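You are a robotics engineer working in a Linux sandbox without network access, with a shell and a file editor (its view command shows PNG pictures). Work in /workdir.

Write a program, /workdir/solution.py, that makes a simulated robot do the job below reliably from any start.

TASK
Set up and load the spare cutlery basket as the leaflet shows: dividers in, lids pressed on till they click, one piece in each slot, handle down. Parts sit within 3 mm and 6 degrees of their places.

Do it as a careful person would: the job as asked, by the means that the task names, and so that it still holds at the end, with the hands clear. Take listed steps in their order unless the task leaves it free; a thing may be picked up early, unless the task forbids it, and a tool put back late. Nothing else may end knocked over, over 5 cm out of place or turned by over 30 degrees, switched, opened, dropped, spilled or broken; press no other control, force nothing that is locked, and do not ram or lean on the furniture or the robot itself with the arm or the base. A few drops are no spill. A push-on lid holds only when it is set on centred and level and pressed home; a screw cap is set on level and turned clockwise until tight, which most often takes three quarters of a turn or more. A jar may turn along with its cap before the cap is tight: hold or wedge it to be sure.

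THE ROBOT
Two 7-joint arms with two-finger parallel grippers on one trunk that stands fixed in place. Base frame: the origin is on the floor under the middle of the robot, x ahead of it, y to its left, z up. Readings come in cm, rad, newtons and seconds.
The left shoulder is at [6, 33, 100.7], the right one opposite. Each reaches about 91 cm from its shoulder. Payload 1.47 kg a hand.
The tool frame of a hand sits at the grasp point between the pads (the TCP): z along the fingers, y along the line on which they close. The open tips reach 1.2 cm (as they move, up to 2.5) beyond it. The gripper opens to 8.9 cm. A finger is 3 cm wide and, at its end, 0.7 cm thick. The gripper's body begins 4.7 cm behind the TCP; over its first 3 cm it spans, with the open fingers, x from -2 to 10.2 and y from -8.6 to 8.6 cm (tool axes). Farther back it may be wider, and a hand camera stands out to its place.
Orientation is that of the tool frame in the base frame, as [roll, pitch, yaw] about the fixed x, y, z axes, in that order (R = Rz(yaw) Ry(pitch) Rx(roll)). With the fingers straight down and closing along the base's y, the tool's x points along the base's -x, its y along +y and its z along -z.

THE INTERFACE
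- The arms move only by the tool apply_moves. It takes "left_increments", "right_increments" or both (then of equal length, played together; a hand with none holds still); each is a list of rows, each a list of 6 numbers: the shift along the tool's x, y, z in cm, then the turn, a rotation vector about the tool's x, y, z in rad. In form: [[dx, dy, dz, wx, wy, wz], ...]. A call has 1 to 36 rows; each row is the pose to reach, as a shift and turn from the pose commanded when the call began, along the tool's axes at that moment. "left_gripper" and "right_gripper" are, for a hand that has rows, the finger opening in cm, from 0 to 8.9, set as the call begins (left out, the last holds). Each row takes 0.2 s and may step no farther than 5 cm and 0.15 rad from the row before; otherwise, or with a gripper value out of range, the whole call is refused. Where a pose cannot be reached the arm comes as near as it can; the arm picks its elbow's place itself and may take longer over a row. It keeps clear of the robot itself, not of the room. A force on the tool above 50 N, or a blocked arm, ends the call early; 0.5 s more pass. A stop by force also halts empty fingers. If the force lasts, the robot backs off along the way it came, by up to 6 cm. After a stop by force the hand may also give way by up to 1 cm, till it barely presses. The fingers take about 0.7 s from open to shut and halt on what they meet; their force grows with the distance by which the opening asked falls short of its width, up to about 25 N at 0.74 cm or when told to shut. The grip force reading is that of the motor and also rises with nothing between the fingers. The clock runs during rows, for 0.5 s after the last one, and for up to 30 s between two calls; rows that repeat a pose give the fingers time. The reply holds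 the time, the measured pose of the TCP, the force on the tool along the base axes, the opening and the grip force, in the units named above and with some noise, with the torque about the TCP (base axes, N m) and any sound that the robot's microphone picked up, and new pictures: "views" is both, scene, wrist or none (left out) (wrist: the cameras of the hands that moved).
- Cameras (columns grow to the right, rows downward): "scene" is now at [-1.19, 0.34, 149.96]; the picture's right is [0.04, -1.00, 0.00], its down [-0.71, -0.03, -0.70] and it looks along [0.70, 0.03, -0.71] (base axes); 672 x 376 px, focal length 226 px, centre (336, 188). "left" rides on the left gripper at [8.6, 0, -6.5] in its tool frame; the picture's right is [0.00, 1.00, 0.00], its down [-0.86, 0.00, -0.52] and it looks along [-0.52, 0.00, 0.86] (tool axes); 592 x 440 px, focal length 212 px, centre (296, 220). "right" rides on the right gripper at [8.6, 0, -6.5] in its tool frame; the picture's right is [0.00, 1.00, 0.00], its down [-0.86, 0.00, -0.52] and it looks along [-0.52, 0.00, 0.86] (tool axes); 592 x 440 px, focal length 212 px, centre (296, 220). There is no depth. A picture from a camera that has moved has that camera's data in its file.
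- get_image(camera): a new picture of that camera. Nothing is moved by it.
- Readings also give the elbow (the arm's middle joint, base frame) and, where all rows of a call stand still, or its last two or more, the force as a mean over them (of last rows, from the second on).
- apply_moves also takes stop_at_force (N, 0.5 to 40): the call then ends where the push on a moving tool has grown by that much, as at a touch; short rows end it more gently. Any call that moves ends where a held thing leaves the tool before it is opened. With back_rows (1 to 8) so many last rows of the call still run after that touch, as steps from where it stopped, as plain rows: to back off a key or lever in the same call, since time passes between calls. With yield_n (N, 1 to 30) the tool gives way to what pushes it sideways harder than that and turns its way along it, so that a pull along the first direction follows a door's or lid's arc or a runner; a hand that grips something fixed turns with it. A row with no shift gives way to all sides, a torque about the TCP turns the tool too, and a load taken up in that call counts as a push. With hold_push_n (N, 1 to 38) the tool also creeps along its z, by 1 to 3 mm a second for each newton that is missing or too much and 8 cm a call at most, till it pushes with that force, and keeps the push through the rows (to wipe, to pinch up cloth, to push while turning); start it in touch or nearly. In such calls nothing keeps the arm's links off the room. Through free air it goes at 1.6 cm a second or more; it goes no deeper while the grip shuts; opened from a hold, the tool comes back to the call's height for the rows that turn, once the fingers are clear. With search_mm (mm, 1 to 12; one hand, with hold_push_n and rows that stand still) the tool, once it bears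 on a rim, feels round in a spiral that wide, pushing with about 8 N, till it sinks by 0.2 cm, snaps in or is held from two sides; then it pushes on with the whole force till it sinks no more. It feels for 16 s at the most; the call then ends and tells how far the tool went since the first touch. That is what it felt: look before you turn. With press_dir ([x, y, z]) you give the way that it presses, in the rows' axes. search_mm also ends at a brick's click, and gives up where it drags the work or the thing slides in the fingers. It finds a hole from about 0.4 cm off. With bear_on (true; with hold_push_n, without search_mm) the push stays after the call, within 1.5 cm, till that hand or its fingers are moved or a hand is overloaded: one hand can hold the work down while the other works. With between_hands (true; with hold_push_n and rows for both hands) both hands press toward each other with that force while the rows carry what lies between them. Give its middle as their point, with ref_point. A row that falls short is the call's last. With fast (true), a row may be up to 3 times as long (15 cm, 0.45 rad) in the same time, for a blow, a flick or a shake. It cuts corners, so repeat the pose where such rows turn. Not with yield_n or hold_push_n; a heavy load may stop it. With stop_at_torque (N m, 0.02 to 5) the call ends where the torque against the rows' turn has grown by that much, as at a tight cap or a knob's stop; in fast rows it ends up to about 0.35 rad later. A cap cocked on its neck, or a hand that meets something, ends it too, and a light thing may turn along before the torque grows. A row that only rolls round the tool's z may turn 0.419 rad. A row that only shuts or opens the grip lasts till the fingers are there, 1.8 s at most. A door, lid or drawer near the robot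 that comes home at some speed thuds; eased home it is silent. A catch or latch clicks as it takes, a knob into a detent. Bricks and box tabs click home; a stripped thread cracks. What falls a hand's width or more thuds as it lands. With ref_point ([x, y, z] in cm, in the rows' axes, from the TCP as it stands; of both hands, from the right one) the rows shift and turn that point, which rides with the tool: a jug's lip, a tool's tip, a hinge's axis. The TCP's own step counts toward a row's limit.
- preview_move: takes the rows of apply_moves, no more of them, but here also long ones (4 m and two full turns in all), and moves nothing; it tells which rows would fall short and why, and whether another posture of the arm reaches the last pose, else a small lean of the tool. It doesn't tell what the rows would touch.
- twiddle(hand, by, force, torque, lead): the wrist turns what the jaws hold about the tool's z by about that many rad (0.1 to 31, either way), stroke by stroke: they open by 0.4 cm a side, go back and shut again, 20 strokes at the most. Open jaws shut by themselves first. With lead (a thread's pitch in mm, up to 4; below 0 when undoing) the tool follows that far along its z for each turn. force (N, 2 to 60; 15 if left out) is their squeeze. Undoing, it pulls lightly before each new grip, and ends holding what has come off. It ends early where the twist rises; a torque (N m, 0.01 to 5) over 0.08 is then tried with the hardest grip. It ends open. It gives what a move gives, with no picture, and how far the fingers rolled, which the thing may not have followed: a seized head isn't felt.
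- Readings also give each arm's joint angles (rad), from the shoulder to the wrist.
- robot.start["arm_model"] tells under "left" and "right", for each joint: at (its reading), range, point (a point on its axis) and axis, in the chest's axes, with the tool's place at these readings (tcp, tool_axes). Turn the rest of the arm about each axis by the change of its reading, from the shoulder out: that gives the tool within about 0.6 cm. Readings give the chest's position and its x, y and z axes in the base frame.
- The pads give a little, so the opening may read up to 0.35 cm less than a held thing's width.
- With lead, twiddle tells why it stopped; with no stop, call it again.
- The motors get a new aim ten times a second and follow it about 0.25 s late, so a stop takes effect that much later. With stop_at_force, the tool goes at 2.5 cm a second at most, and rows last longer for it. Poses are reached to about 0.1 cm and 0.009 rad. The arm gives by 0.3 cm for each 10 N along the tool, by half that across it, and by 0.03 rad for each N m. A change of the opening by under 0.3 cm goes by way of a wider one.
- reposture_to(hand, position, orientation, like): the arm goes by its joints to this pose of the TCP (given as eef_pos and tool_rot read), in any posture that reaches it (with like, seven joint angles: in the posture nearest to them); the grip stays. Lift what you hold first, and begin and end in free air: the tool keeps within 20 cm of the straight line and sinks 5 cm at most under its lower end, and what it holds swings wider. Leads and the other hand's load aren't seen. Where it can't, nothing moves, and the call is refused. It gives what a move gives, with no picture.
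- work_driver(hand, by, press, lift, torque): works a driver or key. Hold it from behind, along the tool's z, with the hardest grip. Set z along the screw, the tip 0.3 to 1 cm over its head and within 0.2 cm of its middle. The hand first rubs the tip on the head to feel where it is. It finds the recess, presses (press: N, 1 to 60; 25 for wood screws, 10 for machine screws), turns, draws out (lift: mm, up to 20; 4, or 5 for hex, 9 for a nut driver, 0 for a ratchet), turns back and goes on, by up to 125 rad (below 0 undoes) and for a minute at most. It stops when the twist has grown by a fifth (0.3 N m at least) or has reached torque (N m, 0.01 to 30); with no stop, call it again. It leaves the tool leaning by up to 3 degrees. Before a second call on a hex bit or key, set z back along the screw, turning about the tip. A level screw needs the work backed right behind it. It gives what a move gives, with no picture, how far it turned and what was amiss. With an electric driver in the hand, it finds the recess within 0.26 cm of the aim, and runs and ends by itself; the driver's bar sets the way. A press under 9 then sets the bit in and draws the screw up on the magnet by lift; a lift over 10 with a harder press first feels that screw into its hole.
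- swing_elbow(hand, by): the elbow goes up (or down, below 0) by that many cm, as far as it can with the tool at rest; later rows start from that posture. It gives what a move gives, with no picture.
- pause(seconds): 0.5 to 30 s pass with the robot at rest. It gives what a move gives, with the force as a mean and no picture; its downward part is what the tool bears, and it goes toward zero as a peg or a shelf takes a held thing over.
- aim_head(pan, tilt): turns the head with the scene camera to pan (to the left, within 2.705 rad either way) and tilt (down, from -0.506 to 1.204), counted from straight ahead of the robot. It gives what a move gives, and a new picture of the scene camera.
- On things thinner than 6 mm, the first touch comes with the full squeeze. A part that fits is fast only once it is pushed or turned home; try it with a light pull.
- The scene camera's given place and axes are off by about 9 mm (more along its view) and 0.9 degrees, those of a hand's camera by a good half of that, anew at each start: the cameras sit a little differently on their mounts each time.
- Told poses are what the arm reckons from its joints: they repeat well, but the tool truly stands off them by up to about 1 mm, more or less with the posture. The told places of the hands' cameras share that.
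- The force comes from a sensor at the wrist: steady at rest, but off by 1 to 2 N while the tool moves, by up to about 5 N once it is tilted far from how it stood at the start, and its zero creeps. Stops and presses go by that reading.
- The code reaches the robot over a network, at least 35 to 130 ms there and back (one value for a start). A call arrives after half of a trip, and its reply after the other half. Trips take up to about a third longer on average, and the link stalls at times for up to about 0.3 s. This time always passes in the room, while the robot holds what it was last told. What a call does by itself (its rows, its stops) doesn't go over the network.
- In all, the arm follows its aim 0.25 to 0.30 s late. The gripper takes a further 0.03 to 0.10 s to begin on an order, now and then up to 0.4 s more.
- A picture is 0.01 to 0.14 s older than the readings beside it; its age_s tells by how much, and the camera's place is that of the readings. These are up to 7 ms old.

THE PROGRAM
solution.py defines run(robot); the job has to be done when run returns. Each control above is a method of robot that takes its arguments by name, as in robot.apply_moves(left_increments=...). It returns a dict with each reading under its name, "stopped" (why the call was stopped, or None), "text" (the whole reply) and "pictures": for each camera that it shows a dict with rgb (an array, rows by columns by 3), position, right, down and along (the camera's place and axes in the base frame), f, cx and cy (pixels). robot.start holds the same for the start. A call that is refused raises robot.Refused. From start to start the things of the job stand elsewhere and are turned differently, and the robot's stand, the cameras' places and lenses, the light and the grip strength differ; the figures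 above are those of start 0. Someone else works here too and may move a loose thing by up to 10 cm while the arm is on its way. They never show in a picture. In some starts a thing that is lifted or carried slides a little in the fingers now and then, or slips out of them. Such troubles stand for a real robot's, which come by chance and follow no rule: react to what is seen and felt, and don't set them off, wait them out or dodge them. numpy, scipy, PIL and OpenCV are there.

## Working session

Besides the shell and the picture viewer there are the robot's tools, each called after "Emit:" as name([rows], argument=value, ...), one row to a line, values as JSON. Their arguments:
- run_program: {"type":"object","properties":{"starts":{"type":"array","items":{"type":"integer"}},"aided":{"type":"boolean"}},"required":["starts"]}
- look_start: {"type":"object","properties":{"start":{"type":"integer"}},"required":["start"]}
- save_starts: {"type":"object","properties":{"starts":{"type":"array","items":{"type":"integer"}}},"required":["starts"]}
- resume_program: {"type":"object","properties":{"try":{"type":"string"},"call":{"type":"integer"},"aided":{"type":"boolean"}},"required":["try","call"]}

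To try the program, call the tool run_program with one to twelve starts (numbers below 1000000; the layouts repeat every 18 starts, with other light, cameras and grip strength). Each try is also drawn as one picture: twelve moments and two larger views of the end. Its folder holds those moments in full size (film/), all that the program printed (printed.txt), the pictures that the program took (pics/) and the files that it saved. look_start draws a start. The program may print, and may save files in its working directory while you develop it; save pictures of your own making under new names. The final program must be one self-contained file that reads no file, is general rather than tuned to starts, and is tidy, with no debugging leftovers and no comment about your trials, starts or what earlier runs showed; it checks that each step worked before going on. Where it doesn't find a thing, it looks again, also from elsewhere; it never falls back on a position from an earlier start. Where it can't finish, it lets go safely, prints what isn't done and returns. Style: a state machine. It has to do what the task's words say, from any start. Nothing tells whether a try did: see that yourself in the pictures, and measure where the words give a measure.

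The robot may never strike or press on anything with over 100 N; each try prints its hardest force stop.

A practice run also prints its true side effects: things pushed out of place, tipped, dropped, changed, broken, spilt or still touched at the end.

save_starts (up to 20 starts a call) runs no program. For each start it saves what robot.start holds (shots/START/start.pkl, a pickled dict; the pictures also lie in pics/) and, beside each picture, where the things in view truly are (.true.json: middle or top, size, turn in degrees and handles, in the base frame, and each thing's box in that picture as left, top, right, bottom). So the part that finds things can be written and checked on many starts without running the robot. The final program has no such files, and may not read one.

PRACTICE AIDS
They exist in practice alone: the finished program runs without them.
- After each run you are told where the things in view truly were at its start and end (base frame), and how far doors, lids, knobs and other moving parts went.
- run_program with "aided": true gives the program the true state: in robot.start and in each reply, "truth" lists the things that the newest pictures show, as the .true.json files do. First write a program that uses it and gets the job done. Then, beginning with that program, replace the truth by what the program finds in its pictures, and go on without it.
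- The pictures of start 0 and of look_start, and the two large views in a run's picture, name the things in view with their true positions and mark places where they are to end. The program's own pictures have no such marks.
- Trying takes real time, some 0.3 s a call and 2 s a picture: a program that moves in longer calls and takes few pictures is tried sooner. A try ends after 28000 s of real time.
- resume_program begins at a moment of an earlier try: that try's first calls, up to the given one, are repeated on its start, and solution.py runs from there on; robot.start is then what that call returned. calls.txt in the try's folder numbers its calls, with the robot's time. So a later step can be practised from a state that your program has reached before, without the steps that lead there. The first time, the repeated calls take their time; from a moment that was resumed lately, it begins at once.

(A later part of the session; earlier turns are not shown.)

```bash
cd /workdir; S='s/ q \[[^]]*\]//; s/the force on the tool changed by as much as was asked.*got/TOUCH/'; awk '/== pick dinner fork 1/{on=1} /== hand_over/{if(on)exit} on' runs/015_start24/printed.txt | sed -E "$S" | cut -c1-170 | grep -v -E "loose (soup|cake|coffee)|Assembly"; awk '/== hand_over dinner fork 1/{on=1} /== choose/{if(on)exit} on' runs/015_start22/printed.txt | sed -E "$S" | cut -c1-170 | grep -v -E "loose (soup|cake|coffee)|Assembly| T "
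```

```text
== pick dinner fork 1 (call 167, cpu 33, real 608)
  168 t302 r rep  [34.87, -44.29, 105.34] F [0.5, 0.0, -0.2] w 2.59
  169 t304 l rep  [51.0, 36.1, 87.14] F [-0.3, -0.8, 0.1] w 2.59
  look v0170_pick_l.pkl
     T dinner fork [58.3, 36.0, 76.2] -90.0 90 [75.8, 76.7]
     T dinner fork [58.3, 31.6, 76.2] -90.0 90 [75.8, 76.7]
     T dinner fork [58.3, 27.2, 76.2] -90.0 90 [75.8, 76.7]
     fit dinner fork share 0.76 moved [-0.09 -0.04  0.03] [ 0.05 -0.69  0.41] at [49.28 36.19 76.29] [   0.04   -0.69 -179.55]
     fit dinner fork share 0.44 moved [ 0.47  0.19 -0.38] [ 0.33 -1.23  0.81] at [49.37 31.46 75.92] [   0.32   -1.23 -178.62]
     fit dinner fork share 0.77 moved [-0.07 -0.   -0.07] [ 0.14 -0.33 -0.2 ] at [49.32 27.33 76.16] [  0.15  -0.33 179.97]
  171 t306 l app 3 [51.32, 36.19, 81.26] F [-0.5, -0.9, 0.0] w 2.59
  172 t308 l app 9 [51.26, 36.19, 78.16] F [-0.4, -0.6, 0.1] w 2.59
  173 t309 l app 1 [51.26, 36.19, 78.17] F [-0.3, -0.6, 0.1] w 1.4
  174 t311 l app 5 [51.15, 36.25, 83.98] F [-0.5, -0.7, 0.0] w 0.0 stopped in row 5 (left hand): the held thing left the tool; the commanded pose is now the measured one
dinner fork 1: the part slipped out of the fingers
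== recover dinner fork 1 (call 174, cpu 34, real 632)
  175 t312 l app 1 [51.16, 36.24, 83.98] F [-0.4, -0.8, 0.0] w 2.42
  176 t314 l app 4 [51.15, 36.27, 89.53] F [-0.6, -0.6, -0.2] w 2.42
== find_basket dinner fork 1 (call 176, cpu 34, real 636)
  177 t315 r app 1 [34.94, -44.27, 105.35] F [0.0, 0.1, -0.6] w 0.0
  178 t317 l rep  [34.88, 44.29, 105.29] F [-0.6, -0.6, 0.0] w 2.42
  179 t321 r rep  [41.1, -7.47, 104.81] F [0.7, -0.3, 0.3] w 0.0
  look v0180_find_basket_r.pkl
== calibrate dinner fork 1 (call 180, cpu 36, real 652)
== search dinner fork 1 (call 180, cpu 36, real 652)
  181 t327 r rep  [34.94, -42.86, 96.78] F [0.3, 0.3, -0.5] w 0.0
  look v0182_search_r.pkl
  183 t331 r rep  [33.97, -7.6, 96.82] F [0.6, 0.1, -0.1] w 0.0
  look v0184_search_r.pkl
  185 t334 l app 1 [34.93, 44.25, 105.28] F [-0.3, -0.5, 0.1] w 0.0
  186 t337 r rep  [34.9, -44.32, 105.32] F [0.5, 0.2, -0.5] w 0.0
  187 t341 l rep  [33.81, 25.41, 96.77] F [-0.7, -0.7, 0.1] w 0.0
  look v0188_search_l.pkl
     loose dinner fork [48.16 36.22 76.2   0.    0.01  0.53]
     loose dinner fork [48.47 31.79 76.19  0.01  0.   -0.02]
     loose dinner fork [48.49 27.39 76.2   0.01 -0.   -0.16]
== choose dinner fork 1 (call 188, cpu 39, real 690)
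     plan left [48.16 36.22 76.2   0.    0.01  0.53] (0, 1, False)
== pick dinner fork 1 (call 188, cpu 39, real 690)
  189 t343 l app 1 [33.83, 25.44, 96.8] F [-0.6, -0.7, 0.1] w 2.8
  190 t346 l rep  [52.16, 36.3, 86.73] F [-0.4, -0.2, 0.1] w 2.8
  look v0191_pick_l.pkl
     T dinner fork [58.1, 36.2, 76.2] -90.0 90 [75.8, 76.7]
     T dinner fork [58.3, 31.6, 76.2] -90.0 90 [75.8, 76.7]
     T dinner fork [58.3, 27.2, 76.2] -90.0 90 [75.8, 76.7]
     fit dinner fork share 0.98 moved [-0.11  0.07 -0.19] [0.1  0.68 0.44] at [49.49 27.17 75.95] [   0.1     0.68 -179.06]
     fit dinner fork share 0.89 moved [-0.17 -0.01 -0.28] [ 0.26  0.68 -0.69] at [49.24 36.32 75.87] [   0.26    0.68 -179.94]
     fit dinner fork share 0.64 moved [-0.22  0.02 -0.37] [0.35 0.22 0.69] at [49.53 31.66 75.81] [   0.35    0.21 -179.64]
  192 t347 l app 4 [52.5, 36.31, 80.38] F [-0.9, -0.2, 0.1] w 2.8
  193 t350 l app 9 [52.5, 36.34, 77.41] F [-0.6, -0.3, 0.3] w 2.8
  194 t351 l app 1 [52.51, 36.33, 77.41] F [-0.5, -0.3, 0.2] w 1.4
  195 t352 l app 6 [52.52, 36.27, 83.42] F [-0.4, -0.4, -0.4] w 1.4
== hand_over dinner fork 1 (call 183, cpu 35, real 651)
  184 t327 r rep  [62.99, 0.24, 84.29] F [-0.2, -0.1, -1.4] w 1.4
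  185 t328 l app 1 [34.93, 44.28, 105.26] F [0.0, 0.7, -0.6] w 3.68
  186 t330 l rep  [62.97, 20.11, 86.22] F [0.0, 0.6, 0.7] w 3.68
  look v0187_hand_over_r.pkl
     HELD dinner fork truth - model [-0.04  0.01 -0.06] truth 1.0 90 model [-0.08 -0.07 90.08]
     fit dinner fork share 0.83 moved [-0.   -0.01 -0.07] [-0.   -0.28  0.1 ] at [62.94  7.4  81.71] [-0.08 -0.36 90.18]
  look v0188_hand_over_l.pkl
     HELD dinner fork truth - model [-0.04  0.   -0.01] truth 1.0 90 model [-0.08 -0.36 90.18]
     fit Head share 0.97 moved [0.03 0.18 0.01] [ 0.01 -2.6   0.07] at [62.8  -2.31 81.51] [-0.07 -2.96 90.25]
  189 t332 l app 2 [62.72, 18.62, 85.76] F [-0.4, 0.5, 0.5] w 3.68
  190 t334 l app 9 [62.74, 16.22, 83.16] F [-0.4, 0.6, 0.7] w 3.68
  191 t335 l app 1 [62.73, 16.24, 83.17] F [-0.3, 1.0, 0.5] w 2.44
  192 t337 r app 1 [62.94, 0.24, 84.25] F [-0.2, 0.2, -0.5] w 2.8
  193 t338 r app 4 [63.0, -0.26, 91.19] F [-0.2, 0.2, -0.8] w 2.8
== insert_piece dinner fork 1 (call 193, cpu 36, real 682)
  194 t340 r rep  [34.88, -44.27, 105.3] F [-0.3, 0.4, -0.7] w 2.8
  195 t343 l app 4 [62.73, 16.27, 93.23] F [-0.2, 0.3, 0.4] w 0.0 heard: thud
dinner fork 1: the part slipped out of the fingers
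== recover dinner fork 1 (call 195, cpu 37, real 692)
== find_basket dinner fork 1 (call 195, cpu 37, real 692)
  196 t344 r app 1 [34.93, -44.24, 105.3] F [-0.1, 0.2, -0.3] w 0.0 stopped in row 1 (left hand): the held thing left the tool; the commanded pose is now the measured one
dinner fork 1: the move ended early
== recover dinner fork 1 (call 196, cpu 37, real 694)
== find_basket dinner fork 1 (call 196, cpu 37, real 694)
  197 t346 l rep  [34.92, 44.27, 105.33] F [0.1, 1.0, -0.1] w 0.0
  198 t349 r rep  [61.42, -7.42, 104.81] F [-0.3, 0.1, -0.3] w 0.0
  look v0199_find_basket_r.pkl
== calibrate dinner fork 1 (call 199, cpu 40, real 708)
== search dinner fork 1 (call 199, cpu 40, real 708)
  200 t354 r rep  [53.79, -40.64, 96.79] F [-0.5, 0.6, -0.2] w 0.0
  look v0201_search_r.pkl
  202 t358 r rep  [53.83, -7.61, 96.83] F [-0.3, 0.4, -0.6] w 0.0
  look v0203_search_r.pkl
  204 t362 r rep  [34.92, -44.28, 105.22] F [-0.2, 0.1, -0.6] w 0.0
  205 t364 l rep  [53.9, 25.36, 96.79] F [0.5, 1.2, -0.7] w 0.0
  look v0206_search_l.pkl
     loose dinner fork [68.34 31.56 76.2   0.01 -0.   -1.04]
     loose dinner fork [68.28 27.11 76.2   0.01  0.   -0.84]
     loose dinner fork [63.7  -2.49 76.2  -0.01  0.   95.51]
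```

```bash
cd /workdir && cat src/a_head.py src/b_model.py
```

```text
"""Set up and load the spare cutlery basket: dividers, lids, then the cutlery bay by bay.

Lengths are in cm.  A pose is a 4 x 4 matrix, in the base frame unless its name says otherwise.
"""
from collections import namedtuple
from enum import Enum, auto
from itertools import product

import cv2
import numpy as np
from scipy.optimize import least_squares
from scipy.spatial.transform import Rotation


# ---------------------------------------------------------------- poses and boxes

Box = namedtuple("Box", "pose half")


def pose_of(place, axes):
    pose = np.eye(4)
    pose[:3, :3], pose[:3, 3] = axes, place
    return pose


def shift(x=0.0, y=0.0, z=0.0):
    return pose_of((x, y, z), np.eye(3))


def turn(axis, degrees):
    return pose_of((0, 0, 0), Rotation.from_euler(axis, degrees, degrees=True).as_matrix())


def nudge(step):
    """The pose for a shift and a rotation vector (six numbers)."""
    return pose_of(step[:3], Rotation.from_rotvec(step[3:6]).as_matrix())


def inverse(pose):
    return pose_of(-pose[:3, 3] @ pose[:3, :3], pose[:3, :3].T)


def step_between(first, second):
    """Shift and rotation vector from one pose to another, along the axes of the first."""
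    change = inverse(first) @ second
    return np.r_[change[:3, 3], Rotation.from_matrix(change[:3, :3]).as_rotvec()]


def apart(first, second):
    """Distance and angle (degrees) between two poses."""
    step = step_between(first, second)
    return np.linalg.norm(step[:3]), np.degrees(np.linalg.norm(step[3:]))


def placed(pose, points):
    return np.asarray(points, float) @ pose[:3, :3].T + pose[:3, 3]


def raised(pose, height):
    return shift(z=height) @ pose


def heading(pose):
    return np.degrees(np.arctan2(pose[1, 0], pose[0, 0]))


def levelled(pose, z):
    """The same place and heading, level at the height z."""
    return shift(*pose[:2, 3], z) @ turn("z", heading(pose))


def unit(vectors):
    return vectors / (np.linalg.norm(vectors, axis=-1, keepdims=True) + 1e-9)


def box(xs, ys, zs):
    spans = np.array([xs, ys, zs], float)
    return Box(shift(*spans.mean(1)), np.abs(spans[:, 1] - spans[:, 0]) / 2)


def boxes_at(pose, boxes, margin=0.0):
    return [Box(pose @ one.pose, one.half + margin) for one in boxes]


def hidden(eye, points, boxes):
    """Which points have a box between them and the eye."""
    covered = np.zeros(len(points), bool)
    for one in boxes:
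        start = placed(inverse(one.pose), eye)
        ray = (points - eye) @ one.pose[:3, :3] + 1e-9
        ends = np.array([(-one.half - start) / ray, (one.half - start) / ray])
        enter, leave = ends.min(0).max(1), ends.max(0).min(1)
        covered |= (0 < enter) & (enter < leave) & (enter < 0.99)
    return covered


def clearance(points, boxes):
    """The least distance from any point to any box, negative inside."""
    least = 99.0
    for one in boxes:
        out = np.abs(placed(inverse(one.pose), points)) - one.half
        gaps = np.linalg.norm(np.maximum(out, 0), axis=1) + np.minimum(out.max(1), 0)
        least = min(least, gaps.min())
    return least


def skin(boxes, spacing=0.8):
    """Points spread over the faces of some boxes."""
    points = []
    for one in boxes:
        ticks = [np.linspace(-half, half, int(2 * half / spacing) + 2) for half in one.half]
        grid = np.stack(np.meshgrid(*ticks), -1).reshape(-1, 3)
        points.append(placed(one.pose, grid[np.isclose(np.abs(grid), one.half).any(1)]))
    return np.vstack(points)


# ---------------------------------------------------------------- the parts and the hand

MAT_Z, MAT_THICKNESS = 74.8, 0.8

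# Points on the edges of a part, each with the edge's direction, the way out of the part and the
# depth of the side wall below it.
Edges = namedtuple("Edges", "points along out wall")


def joined(parts):
    return Edges(*(np.concatenate(column) for column in zip(*parts)))


def edge(start, end, out, count, wall=0.0):
    start, end = np.array(start, float), np.array(end, float)
    points = start + (np.arange(count)[:, None] + 0.5) / count * (end - start)
    return Edges(points, np.tile(unit(end - start), (count, 1)),
                 np.tile(np.array(out, float), (count, 1)), np.full(count, wall))


def rectangle(x, half_x, half_y, z, counts, wall, hole=False):
    """The edges of a level face or hole, short of its corners."""
    way, long_x, long_y = -1 if hole else 1, half_x - 0.12, half_y - 0.12
    sides = []
    for side in (1, -1):
        at_x, at_y = x + side * half_x, side * half_y
        sides.append(edge((x - long_x, at_y, z), (x + long_x, at_y, z), (0, way * side, 0), counts[0], wall))
        sides.append(edge((at_x, -long_y, z), (at_x, long_y, z), (way * side, 0, 0), counts[1], wall))
    return joined(sides)


def outline(solid, rounding, eye):
    """The silhouette of a bar with rounded edges, without an end whose face is turned to the eye."""
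    core, sides = solid.half - rounding, []
    for axis in range(3):
        across = [other for other in range(3) if other != axis]
        for signs in ((1, 1), (1, -1), (-1, 1), (-1, -1)):
            corner = np.zeros(3)
            corner[across] = signs
            middle, along = solid.pose[:3, 3] + corner * core, np.eye(3)[axis]
            out = unit(np.cross(along, middle - eye))
            out = out if out @ corner > 0 else -out
            if (out * corner)[across].min() >= 0 and corner[0] * unit(eye - middle)[0] < 0.28:
                middle, half = middle + rounding * out, along * (core[axis] - 0.08)
                sides.append(edge(middle - half, middle + half, out, 24 if core[axis] > 2 else 9))
    return joined(sides)


def within(x, y, half_x, half_y):
    return (np.abs(x) <= half_x) & (np.abs(y) <= half_y)


def finger_tip(opening):
    """How far the fingers end beyond the TCP; they swing on links."""
    return np.sqrt(5.5 ** 2 - (opening / 2 - 0.9) ** 2) - 3.0


def hand_boxes(opening):
    """Body, camera, fingers and links, in the tool frame."""
    tip, gap = finger_tip(opening), opening / 2
    knuckle_y, knuckle_z = 5.1 + 1.05 * gap - 0.06 * gap ** 2, -4.0 - 0.3 * gap - 0.075 * gap ** 2
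    boxes = [box((-2.3, 2.7), (-5.1, 5.1), (-17, -4.8)), box((-5.5, -2.3), (-1.8, 1.8), (-12.3, -8)),
             box((7.2, 10.6), (-2.2, 2.2), (-10, -6.6)), box((2.7, 7.2), (-0.8, 0.8), (-12.5, -9))]
    for side in (1, -1):
        boxes += [box((-1.5, 1.5), (side * gap, side * (gap + 0.7)), (tip - 1.2, tip)),
                  box((-1.5, 1.5), (side * gap, side * (gap + 1.4)), (tip - 4.9, tip - 1.2)),
                  box((-1.3, 1.3), (side * gap, side * (gap + 2.9)), (tip - 7.2, tip - 4.9)),
                  box((-0.7, 0.7), (side * (gap + 2), side * knuckle_y), (knuckle_z - 2, knuckle_z + 0.65))]
    return boxes


def hand_over(x, z, lean, depth=2.45):
    """A tool pose whose axis runs down through (x, 0, z), depth beyond the TCP.

    The fingers close along y and point toward +x by lean degrees; the camera is on the +x side.
    """
    return shift(x, 0, z) @ turn("y", -lean) @ turn("x", 180) @ shift(z=-depth)


def corner_drop(lean):
    """How far a leaning finger's lower corner lies below the middle of its tip."""
    return 1.5 * abs(np.sin(np.radians(lean)))


# A way to hold a part: the tool's pose in the part's frame, and how much less it is liked.
Grip = namedtuple("Grip", "tool dislike")

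# Each kind of part below tells its colour (tint), its solid boxes, the edges to look for from an
# eye, and the grips that suit it where it lies.  A grey part's pattern is 1 on its pale top face,
# which lies at the height top, and -1 on what is darker beside it.


class Basket:
    """Its frame lies under its middle, with x away from the robot and y toward its handle."""

    name, tint = "basket", "grey"
    floor, top = 0.4, 7.9
    bays, grooves = (9.0, 3.0, -3.0, -9.0), (6.0, 0.0, -6.0)
    body = [box((-6.55, 6.55), (-12.47, 12.47), (0, top)), box((-3.1, 3.1), (12.47, 14.9), (6.0, 7.4))]

    def __init__(self):
        self.boxes = [box((side * 5.75, side * 6.25), (y - 0.6, y + 0.6), (self.top, self.top + 0.7))
                      for side in (1, -1) for y in self.bays]
        ledge, end = self.top, self.top - 0.23
        self.rim = joined([one for side in (1, -1) for one in (
            edge((side * 6.55, -12.2, ledge), (side * 6.55, 12.2, ledge), (side, 0, 0), 60, 0.5),
            edge((side * 5.17, -11.7, ledge), (side * 5.17, 11.7, ledge), (-side, 0, 0), 50, 7.0),
            edge((-4.9, side * 12.47, end), (4.9, side * 12.47, end), (0, side, 0), 30, 0.8),
            edge((-4.9, side * 11.97, end), (4.9, side * 11.97, end), (0, -side, 0), 20, 7.0))])

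    def edges(self, eye):
        return self.rim

    def pattern(self, x, y):
        rim = within(x, y, 6.4, 12.3) & ~within(x, y, 5.3, 11.8)
        return 1.0 * rim - (within(x, y, 7.9, 13.6) & ~within(x, y, 6.8, 12.7))


class Divider:
    """Its frame lies under its middle, with x along it."""

    name, tint = "divider", "grey"
    top, width, opening = 7.3, 0.4, 2.4
    boxes = [box((-5.1, 5.1), (-0.2, 0.2), (0, top))]
    holder = [box((side * 3.0, side * 5.2), (-0.7, 0.7), (0, 1.5)) for side in (1, -1)]

    def edges(self, eye):
        return rectangle(0, 5.1, 0.2, self.top, (24, 8), self.top)

    def pattern(self, x, y):
        return 1.0 * within(x, y, 5.0, 0.14) - (within(x, y, 6.2, 0.75) & ~within(x, y, 5.3, 0.35))

    def grips(self, pose):
        return [Grip(hand_over(x, self.top - 2.3, lean), dislike)
                for x, lean, dislike in ((0.0, 15, 0.0), (-1.0, 28, 0.4))]


class Lid:
    """Its frame lies under its middle, with x along it; a block stands at each end."""

    name, tint = "lid", "grey"
    top, width, opening = 0.8, 2.8, 4.4
    slots = (3.25, 0.0, -3.25)
    boxes = [box((-5.25, 5.25), (-2.85, 2.85), (0, top)),
             box((5.25, 6.7), (-1.4, 1.4), (0, 2.2)), box((-6.7, -5.25), (-1.4, 1.4), (0, 2.2))]
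    holder = []

    def edges(self, eye):
        return joined([rectangle(0, 5.25, 2.85, self.top, (22, 16), self.top)]
                      + [rectangle(x, 0.575, 0.825, self.top, (4, 6), self.top, hole=True) for x in self.slots]
                      + [rectangle(x, 0.725, 1.4, 2.2, (3, 5), 2.2) for x in (5.97, -5.97)])

    def pattern(self, x, y):
        from_slot = np.min([np.abs(x - slot) for slot in self.slots], 0)
        plate = within(x, y, 5.1, 2.65) & ~within(from_slot, y, 0.7, 0.95)
        beside = within(x, y, 5.0, 4.0) & (np.abs(y) > 3.4)
        return 1.0 * plate - (beside | within(from_slot, y, 0.45, 0.7))

    def grips(self, pose):
        return [Grip(hand_over(-6.5, z, lean), dislike)
                for z, lean, dislike in ((1.3, 20, 0.0), (1.25, 30, 0.4), (1.15, 0, 0.5))]


class Head:
    """The steel of a piece of cutlery, by the corners (x, y) of half its outline."""

    tint, boxes = "grey", []

    def __init__(self, corners):
        corners = np.c_[corners, np.zeros(len(corners))]
        self.length, self.width = corners[-1, 0], 2 * corners[:, 1].max()
        self.rim = joined([edge(start * mirror, end * mirror, np.cross((0, 0, 1), unit(end - start)) * mirror,
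                                int(np.linalg.norm(end - start) / 0.25) + 1)
                           for start, end in zip(corners, corners[1:]) for mirror in ((1, 1, 1), (1, -1, 1))])

    def edges(self, eye):
        return self.rim


def fork_head(neck, shoulder, tines, tip, half_width):
    return Head([(neck, 0.28), (shoulder, 0.3), (tines, half_width), (tip, half_width - 0.12)])


def spoon_head(neck, middle, half_length, half_width):
    angles = np.linspace(np.pi - np.arcsin(0.3 / half_width), 0, 14)
    return Head([(neck, 0.28), *zip(middle + half_length * np.cos(angles), half_width * np.sin(angles))])


class Piece:
    """A kind of cutlery.  Its frame lies at the handle's end, x toward the head, z out of the hollow.

    The head is gripped at head_at, and bulges below the handle by bulge.
    """

    width, opening, half_thickness, on_rails = 1.35, 2.8, 0.45, 1.4

    def __init__(self, name, tint, handle, head, head_at, bulge):
        self.name, self.tint, self.handle, self.head, self.head_at = name, tint, handle, head, head_at
        self.length = length = head.length
        thick, half = self.half_thickness, head.width / 2
        tip = 0.65 * half if bulge else half
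        self.boxes = [box((0, handle), (-self.width / 2, self.width / 2), (-thick, thick)),
                      box((handle, length - 1.0), (-half, half), (-thick - bulge, thick)),
                      box((length - 1.0, length), (-tip, tip), (-thick, thick))]
        self.holder = [box((x - 0.3, x + 0.3), (-2.7, 2.7), (-self.on_rails, -thick)) for x in (1.3, handle + 0.7)]

    def edges(self, eye):
        return outline(self.boxes[0], 0.15, eye)

    def grips(self, pose):
        """By the handle, with the camera toward the head or away from it, just clear of the mat."""
        lowest = np.clip(MAT_Z + 0.15 - placed(pose, (4, 0, 0))[2], -0.95, -0.3)
        return [Grip(shift(x) @ turn("z", way) @ hand_over(0, lowest + corner_drop(lean), lean), dislike)
                for x, way, lean, dislike in ((3.8, 0, 28, 0.0), (4.0, 180, 0, 0.3), (4.0, 180, -15, 0.6))]

    def head_grips(self):
        """Across the head, leaning so that the piece can be stood on its handle from above."""
        return [Grip(turn("z", 180) @ hand_over(-self.head_at, 0, lean, depth=1.0), dislike)
                for lean, dislike in ((55, 0.0), (50, 0.3), (46, 0.8))]


BASKET, DIVIDER, LID = Basket(), Divider(), Lid()


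class Assembly:
    """The basket with the dividers and lids that are in it, as (kind, pose in its frame)."""

    tint = "grey"

    def __init__(self, parts):
        self.boxes, edges = list(BASKET.boxes), [BASKET.rim]
        for kind, pose in parts:
            own = kind.edges(None)
            self.boxes += boxes_at(pose, kind.boxes)
            edges.append(own._replace(points=placed(pose, own.points)))
        self.all = joined(edges)

    def edges(self, eye):
        return self.all


# One kind for each bay, from the basket's handle on.
PIECES = (Piece("dinner fork", "blue", 10.5, fork_head(11.2, 13.95, 15.2, 19.6, 1.26), 17.9, 0.0),
          Piece("soup spoon", "red", 10.5, spoon_head(11.2, 16.2, 2.8, 1.8), 16.3, 0.3),
          Piece("cake fork", "yellow", 9.6, fork_head(10.2, 10.9, 11.8, 15.2, 0.96), 14.0, 0.0),
          Piece("coffee spoon", "green", 9.6, spoon_head(10.2, 12.7, 2.1, 1.26), 12.7, 0.1))

# The leaflet's steps in their order; place is in the basket's frame.  Each bay is filled from the back.
Step = namedtuple("Step", "label kind place")
STEPS = ([Step(f"divider {index + 1}", DIVIDER, shift(0, y, BASKET.floor)) for index, y in enumerate(BASKET.grooves)]
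         + [Step(f"lid {index + 1}", LID, shift(0, y, BASKET.top)) for index, y in enumerate(BASKET.bays)]
         + [Step(f"{piece.name} {index + 1}", piece, shift(x, y, BASKET.floor) @ turn("y", -90))
            for piece, y in zip(PIECES, BASKET.bays) for index, x in enumerate(LID.slots)])
```

```bash
cd /workdir && cat src/c_vision.py
```

```text
# ---------------------------------------------------------------- seeing

# Weights of red, green and blue that bring a colour out against the brown mat and the wood.
TINTS = {"grey": (-0.5, 0, 1), "blue": (-0.5, 0, 0.5), "red": (0.45, -1, 0.55), "yellow": (-0.45, 1, -0.55),
         "green": (-0.45, 1, -0.55), "orange": (0.5, 0, -0.5)}
# The middle and half width of a colour's hues (degrees), and its least saturation.
HUES = {"blue": (224, 26, 0.30), "red": (-3, 15, 0.28), "yellow": (54, 13, 0.52), "green": (122, 44, 0.20)}

# A part's pose, and the share of its edges in view that the picture bears out.
Fit = namedtuple("Fit", "pose share")


class View:
    """A picture of a hand camera, with the camera's and the tool's pose."""

    def __init__(self, picture, tool, opening, correction):
        axes = np.array([picture["right"], picture["down"], picture["along"]], float).T
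        self.told = pose_of(picture["position"], Rotation.from_matrix(axes).as_matrix())
        self.camera, self.tool = self.told @ correction, tool
        self.focal, self.centre = picture["f"], np.array([picture["cx"], picture["cy"]]) - 0.5
        rgb = np.asarray(picture["rgb"], np.float32)
        self.rgb = cv2.GaussianBlur(rgb, (0, 0), 0.7)
        self.sharp = cv2.cvtColor(self.rgb, cv2.COLOR_RGB2YCrCb)
        self.hand = boxes_at(tool, [one for one in hand_boxes(opening) if one.pose[0, 3] < 2], 0.15)

    def project(self, points, camera=None):
        local = placed(inverse(self.camera if camera is None else camera), points)
        return local[..., :2] / np.maximum(local[..., 2:], 0.01) * self.focal + self.centre

    def on_level(self, pixels, z):
        """Where the rays through some pixels meet the level z."""
        rays = np.c_[(pixels - self.centre) / self.focal, np.ones(len(pixels))] @ self.camera[:3, :3].T
        return self.camera[:3, 3] + rays * (z - self.camera[2, 3]) / np.minimum(rays[:, 2:], -1e-3)

    def shows(self, points, boxes=(), camera=None):
        """Which points are in the picture, with neither the hand nor these boxes before them."""
        camera = self.camera if camera is None else camera
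        pixels = self.project(points, camera)
        inside = (pixels > 3).all(1) & (pixels < np.array(self.rgb.shape[1::-1]) - 4).all(1)
        return inside & ~hidden(camera[:3, 3], points, self.hand + list(boxes))

    def tint(self, name):
        return self.rgb @ np.array(TINTS[name], np.float32)

    def tint_at(self, name, points):
        return sample(self.tint(name), self.project(points)[None])[0]

    def coloured(self, name):
        """The pixels that have a handle's colour."""
        middle, width, least = HUES[name]
        red, green, blue = cv2.split(self.rgb)
        hue = np.degrees(np.arctan2(3 ** 0.5 * (green - blue), 2 * red - green - blue))
        saturation = np.ptp(self.rgb, axis=2) / (self.rgb.max(2) + 10)
        amount = self.tint(name) * ((np.abs((hue - middle + 180) % 360 - 180) < width) & (saturation > least))
        return amount > np.maximum(0.35 * cv2.dilate(amount, np.ones((9, 9))), 11)


def sample(image, pixels):
    pixels = pixels.astype(np.float32)
    return cv2.remap(image, pixels[..., 0], pixels[..., 1], cv2.INTER_CUBIC, borderMode=cv2.BORDER_REPLICATE)


def drops_across(image, pixels, normals, reach):
    """Offsets along each normal, in quarter pixels, and by how much the image falls there."""
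    offsets = np.arange(-reach - 0.5, reach + 0.51, 0.25)
    line = pixels[:, None] + offsets[:, None] * normals[:, None]
    sideways = (normals[:, ::-1] * (0.7, -0.7))[:, None]
    profile = (sample(image, line - sideways) + sample(image, line) + sample(image, line + sideways)) / 3
    return offsets[2:-2], profile[:, :-4] - profile[:, 4:]


def lock_on(image, pixels, normals, reach):
    """Offsets along the normals for the shift, turn and scale that best lay the edges on the image."""
    offsets, drops = drops_across(image, pixels, normals, 2 * reach)
    drops = np.clip(cv2.GaussianBlur(drops, (0, 0), sigmaX=3, sigmaY=0.01), -4, 12)
    arms = pixels - pixels.mean(0)
    arms /= np.sqrt((arms ** 2).sum(1).mean())
    effects = np.c_[normals, (arms[:, ::-1] * (1, -1) * normals).sum(1), (arms * normals).sum(1)]
    best, size = np.zeros(4), reach
    for count in (2 * int(reach / 1.5) + 1, 7):
        wide, narrow = np.linspace(-size, size, count), np.linspace(-size, size, 7) * (0.4 if size > 2 else 1)
        tries = best + np.stack(np.meshgrid(wide, wide, narrow, narrow), -1).reshape(-1, 4)
        columns = np.clip(np.rint((tries @ effects.T - offsets[0]) * 4).astype(int), 0, len(offsets) - 1)
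        scores = drops[np.arange(len(pixels)), columns].mean(1) - 0.02 * np.linalg.norm(tries, axis=1)
        best, size = tries[scores.argmax()], 1.5
    return effects @ best


def match_edges(view, camera, pose, kind, screens, reach):
    """Look for a part's edges in a picture: widely by its colour, or closely by sharp contrast.

    Gives the points found (part's frame), their pixels and normals, and how many were looked for.
    """
    edges = kind.edges(placed(inverse(pose), camera[:3, 3]))

    def seen(points):
        return view.project(placed(pose, points), camera)

    pixels = seen(edges.points)
    normals = unit(seen(edges.points + 0.01 * edges.along) - pixels)[:, ::-1] * (1, -1)
    normals *= np.sign(((seen(edges.points + 0.01 * edges.out) - pixels) * normals).sum(1))[:, None]
    beside = placed(pose, edges.points + 0.08 * edges.out + (0, 0, 0.03))
    own = boxes_at(pose, kind.boxes) if kind.tint == "grey" else []
    usable = view.shows(beside, list(screens) + own, camera)
    wall = ((seen(edges.points - edges.wall[:, None] * (0, 0, 1)) - pixels) * normals).sum(1)
    if reach < 2:
        usable &= (wall < 0.4) | (wall > 2.5)
    points, pixels, normals = edges.points[usable], pixels[usable], normals[usable]
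    if len(points) < 12:
        return points[:0], pixels[:0], normals[:0], len(edges.points)
    if reach < 2:
        offsets, drops = drops_across(view.sharp, pixels, normals, reach)
        strength, least = np.linalg.norm(drops, axis=2), 4.0
    else:
        tint = view.tint(kind.tint)
        pixels = pixels + normals * lock_on(tint, pixels, normals, reach)[:, None]
        offsets, strength = drops_across(tint, pixels, normals, 2.0)
        least = 2.5
    peak = strength[:, 1:-1].argmax(1) + 1
    before, top, after = (strength[np.arange(len(peak)), peak + step] for step in (-1, 0, 1))
    found = (top >= before) & (top >= after) & (top > least)
    offset = offsets[peak] + 0.125 * (before - after) / np.minimum(before - 2 * top + after, -1e-6)
    return points[found], (pixels + normals * offset[:, None])[found], normals[found], len(points)


def fit_edges(views, arrange, kind, spread, screens, reach, start=0.0):
    """Find the numbers for which a part's edges lie on those in the pictures.

    arrange(view, numbers) gives the camera's and the part's pose; spread is how far each number may
    lie from zero.  Gives the numbers and, for each view, the share of the edge points that agree.
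    """
    scaled = start / spread
    for radius in (reach, 3.0, 1.6, 1.3):
        matches = [match_edges(view, *arrange(view, scaled * spread), kind, screens, radius) for view in views]
        weight = 0.13 * np.sqrt(sum(len(match[0]) for match in matches) / len(views) + 1)

        def misses(values):
            gaps = []
            for view, (points, pixels, normals, _) in zip(views, matches):
                camera, pose = arrange(view, values * spread)
                gaps.append(((view.project(placed(pose, points), camera) - pixels) * normals).sum(1))
            return gaps

        def softened(values):
            gaps = np.concatenate(misses(values))
            return np.r_[gaps / (1 + (gaps / 0.4) ** 2) ** 0.25, weight * values]

        scaled = least_squares(softened, scaled, max_nfev=25).x
    shares = [(np.abs(gaps) < 0.9).sum() / match[3] for gaps, match in zip(misses(scaled), matches)]
    return scaled * spread, shares


def in_radians(spread):
    return np.r_[spread[:3], np.radians(spread[3:])]


def refine(view, pose, kind, spread, screens=(), reach=8.0, pivot=np.eye(4)):
    """Fit a part's pose to a picture; spread is in cm and degrees, along the pivot's axes in the part."""
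    def arrange(_, numbers):
        return view.camera, pose @ pivot @ nudge(numbers) @ inverse(pivot)

    numbers, shares = fit_edges([view], arrange, kind, in_radians(spread), screens, reach)
    return Fit(arrange(view, numbers)[1], shares[0])


def calibrate(views, basket):
    """How a camera truly sits on its mount, and the basket's pose, from several views of the rim."""
    def arrange(view, numbers):
        return view.told @ nudge(numbers), basket @ nudge(numbers[6:])

    spread = np.r_[in_radians((0.7, 0.7, 1.2, 1, 1, 1)), in_radians((0.7, 0.7, 0.02, 0.01, 0.01, 1))]
    numbers, shares = np.zeros(12), [0.0]
    for count in range(1, len(views) + 1):
        numbers, shares = fit_edges(views[:count], arrange, BASKET, spread, (), 18.0 if count == 1 else 10.0, numbers)
    return nudge(numbers), Fit(arrange(views[0], numbers)[1], min(shares))


def scan(view, kind, centre, size, headings):
    """Where a grey part's pattern lies in a stretch of the table, as (likeness, pose), best first."""
    cell = 0.15 if kind is DIVIDER else 0.25
    xs, ys = (middle + np.arange(-half, half, cell) for middle, half in zip(centre, size))
    points = np.stack([*np.meshgrid(xs, ys, indexing="ij"), np.full((len(xs), len(ys)), MAT_Z + kind.top)], -1)
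    coarse = points[::3, ::3]
    open_to_view = view.shows(coarse.reshape(-1, 3)).reshape(coarse.shape[:2]).astype(np.float32)
    mask = cv2.resize(open_to_view, points.shape[1::-1], interpolation=cv2.INTER_NEAREST)
    image = sample(view.tint("grey"), view.project(points)) * mask
    across, along = np.meshgrid(*[np.arange(-15, 15.01, cell)] * 2)
    best, best_heading = np.full(image.shape, -1.0), np.zeros(image.shape)

    def summed(picture, kernel):
        return cv2.filter2D(picture, -1, kernel, borderType=cv2.BORDER_CONSTANT)

    for degrees in headings:
        cos, sin = np.cos(np.radians(degrees)), np.sin(np.radians(degrees))
        signs = kind.pattern(cos * along + sin * across, cos * across - sin * along)
        border = int(min(np.argwhere(signs).min(), len(signs) - 1 - np.argwhere(signs).max()))
        signs = signs[border:len(signs) - border, border:len(signs) - border]
        means, spreads, cover = [], 0.0, 1.0
        for kernel in ((signs > 0), (signs < 0)):
            kernel = (kernel / kernel.sum()).astype(np.float32)
            seen = np.maximum(summed(mask, kernel), 1e-3)
            means.append(summed(image, kernel) / seen)
            spreads = spreads + np.maximum(summed(image ** 2, kernel) / seen - means[-1] ** 2, 0)
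            cover = np.minimum(cover, seen)
        contrast = means[0] - means[1]
        likeness = np.where(cover > 0.6, contrast / np.sqrt(contrast ** 2 + 2 * spreads + 100), -1)
        best_heading[likeness > best] = degrees
        best = np.maximum(best, likeness)
    peaks = np.argwhere((best > 0.4) & (best == cv2.dilate(best, np.ones((int(3 / cell) + 1,) * 2))))
    found = [(best[i, j], shift(xs[i], ys[j], MAT_Z) @ turn("z", best_heading[i, j])) for i, j in peaks]
    return sorted(found, key=lambda one: -one[0])


def guess_baskets(view, centre):
    """Rough poses that the basket may have, each with y toward the end that looks more orange."""
    handle = [(x, y, 6.9) for x in (-1.5, 0, 1.5) for y in np.arange(13.4, 15.3, 0.3)]
    return [max((pose, pose @ turn("z", 180)),
                key=lambda one: np.percentile(view.tint_at("orange", placed(one, handle)), 80))
            for likeness, pose in scan(view, BASKET, centre, (30, 45), range(-88, 92, 4))[:3] if likeness > 0.5]


def find_handles(view, piece):
    """Rough poses of the pieces of one kind that lie on the table, by the colour of their handles."""
    z = MAT_Z + piece.on_rails
    count, labels = cv2.connectedComponents(view.coloured(piece.tint).astype(np.uint8))
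    poses = []
    for label in 1 + np.flatnonzero(np.bincount(labels.ravel(), minlength=count)[1:] > 60):
        points = view.on_level(np.argwhere(labels == label)[:, ::-1].astype(float), z)[:, :2]
        along, across = np.linalg.eigh(np.cov(points.T))[1].T[::-1]
        (start, end), (left, right) = (np.percentile(points @ axis, (0.5, 99.5)) for axis in (along, across))
        if 0.8 < (end - start) / piece.handle < 1.2 and 0.7 < right - left < 2.6:
            middle = along * (start + end) / 2 + across * (left + right) / 2
            poses.append(shift(*middle, z) @ turn("z", np.degrees(np.arctan2(along[1], along[0])))
                         @ shift(-piece.handle / 2))
    return poses


def head_likeness(view, piece, pose):
    """How much greyer the place of the head is than the table just beside it."""
    def greyness(across):
        lengths = np.linspace(piece.handle + 0.4, piece.head_at, 16)
        points = placed(pose, [(x, side * across, 0) for x in lengths for side in (1, -1)])
        red, _, blue = sample(view.rgb, view.project(points)[None])[0].T
        return np.where(view.shows(points), (blue - red) / (blue + red + 20), np.nan)

    gain = greyness(0.12) - greyness(piece.head.width / 2 + 0.5)
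    return np.nanmedian(gain) if np.isfinite(gain).sum() > 8 else 0.04


def is_grey(view, kind, pose):
    """Whether the top face of a divider or lid at this pose looks grey."""
    face = placed(pose, [(x, 0, kind.top) for x in (-4.5, -2.2, -1.2, 1.2, 2.2, 4.5)])
    red, _, blue = np.median(sample(view.rgb, view.project(face)[None])[0], axis=0)
    return 0.85 * red < blue < 1.45 * red + 10


def find_parts(view, kind, centre, size, basket, expected=None):
    """The poses of the loose parts of one kind in a stretch of the table, the surest first.

    Only a close look, at a part that is expected there, tells its height and how it tilts.
    """
    screens, fits, free = boxes_at(basket, BASKET.body), [], 0.1 if expected is None else 1.0
    if kind in PIECES:
        for pose in find_handles(view, kind):
            fit = refine(view, pose, kind, (1, 1, 0.6 * free, 2 * free, 3 * free, 5), screens, 5.0,
                         shift(kind.handle / 2))
            both = (fit.pose, fit.pose @ shift(kind.handle) @ turn("z", 180))
            fits.append(Fit(max(both, key=lambda one: head_likeness(view, kind, one)), fit.share))
    else:
        step, spread = (6, (1, 1, 0.5, 3, 3, 6)) if kind is LID else (3, (1, 1, 0.05, 0.1, 0.3, 3))
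        guesses = [pose for likeness, pose in scan(view, kind, centre, size, range(0, 180, step))[:12] if likeness > 0.75]
        for pose in guesses + ([] if expected is None else [expected]):
            if clearance(placed(pose, [(0, 0, 1)]), screens) > 2.5 and is_grey(view, kind, pose):
                fits.append(refine(view, pose, kind, spread, screens, 4.0))
    poses, least = [], 0.3 if kind in PIECES else 0.85 if kind is DIVIDER and expected is None else 0.6
    for pose, share in sorted(fits, key=lambda fit: -fit.share):
        middle = placed(pose, [kind.boxes[0].pose[:3, 3]])
        taken = [one for other in poses for one in boxes_at(other, kind.boxes)]
        if share > least and (np.abs(middle[0, :2] - centre) < size).all() and clearance(middle, screens + taken) > 0.5:
            poses.append(pose)
    return poses
```

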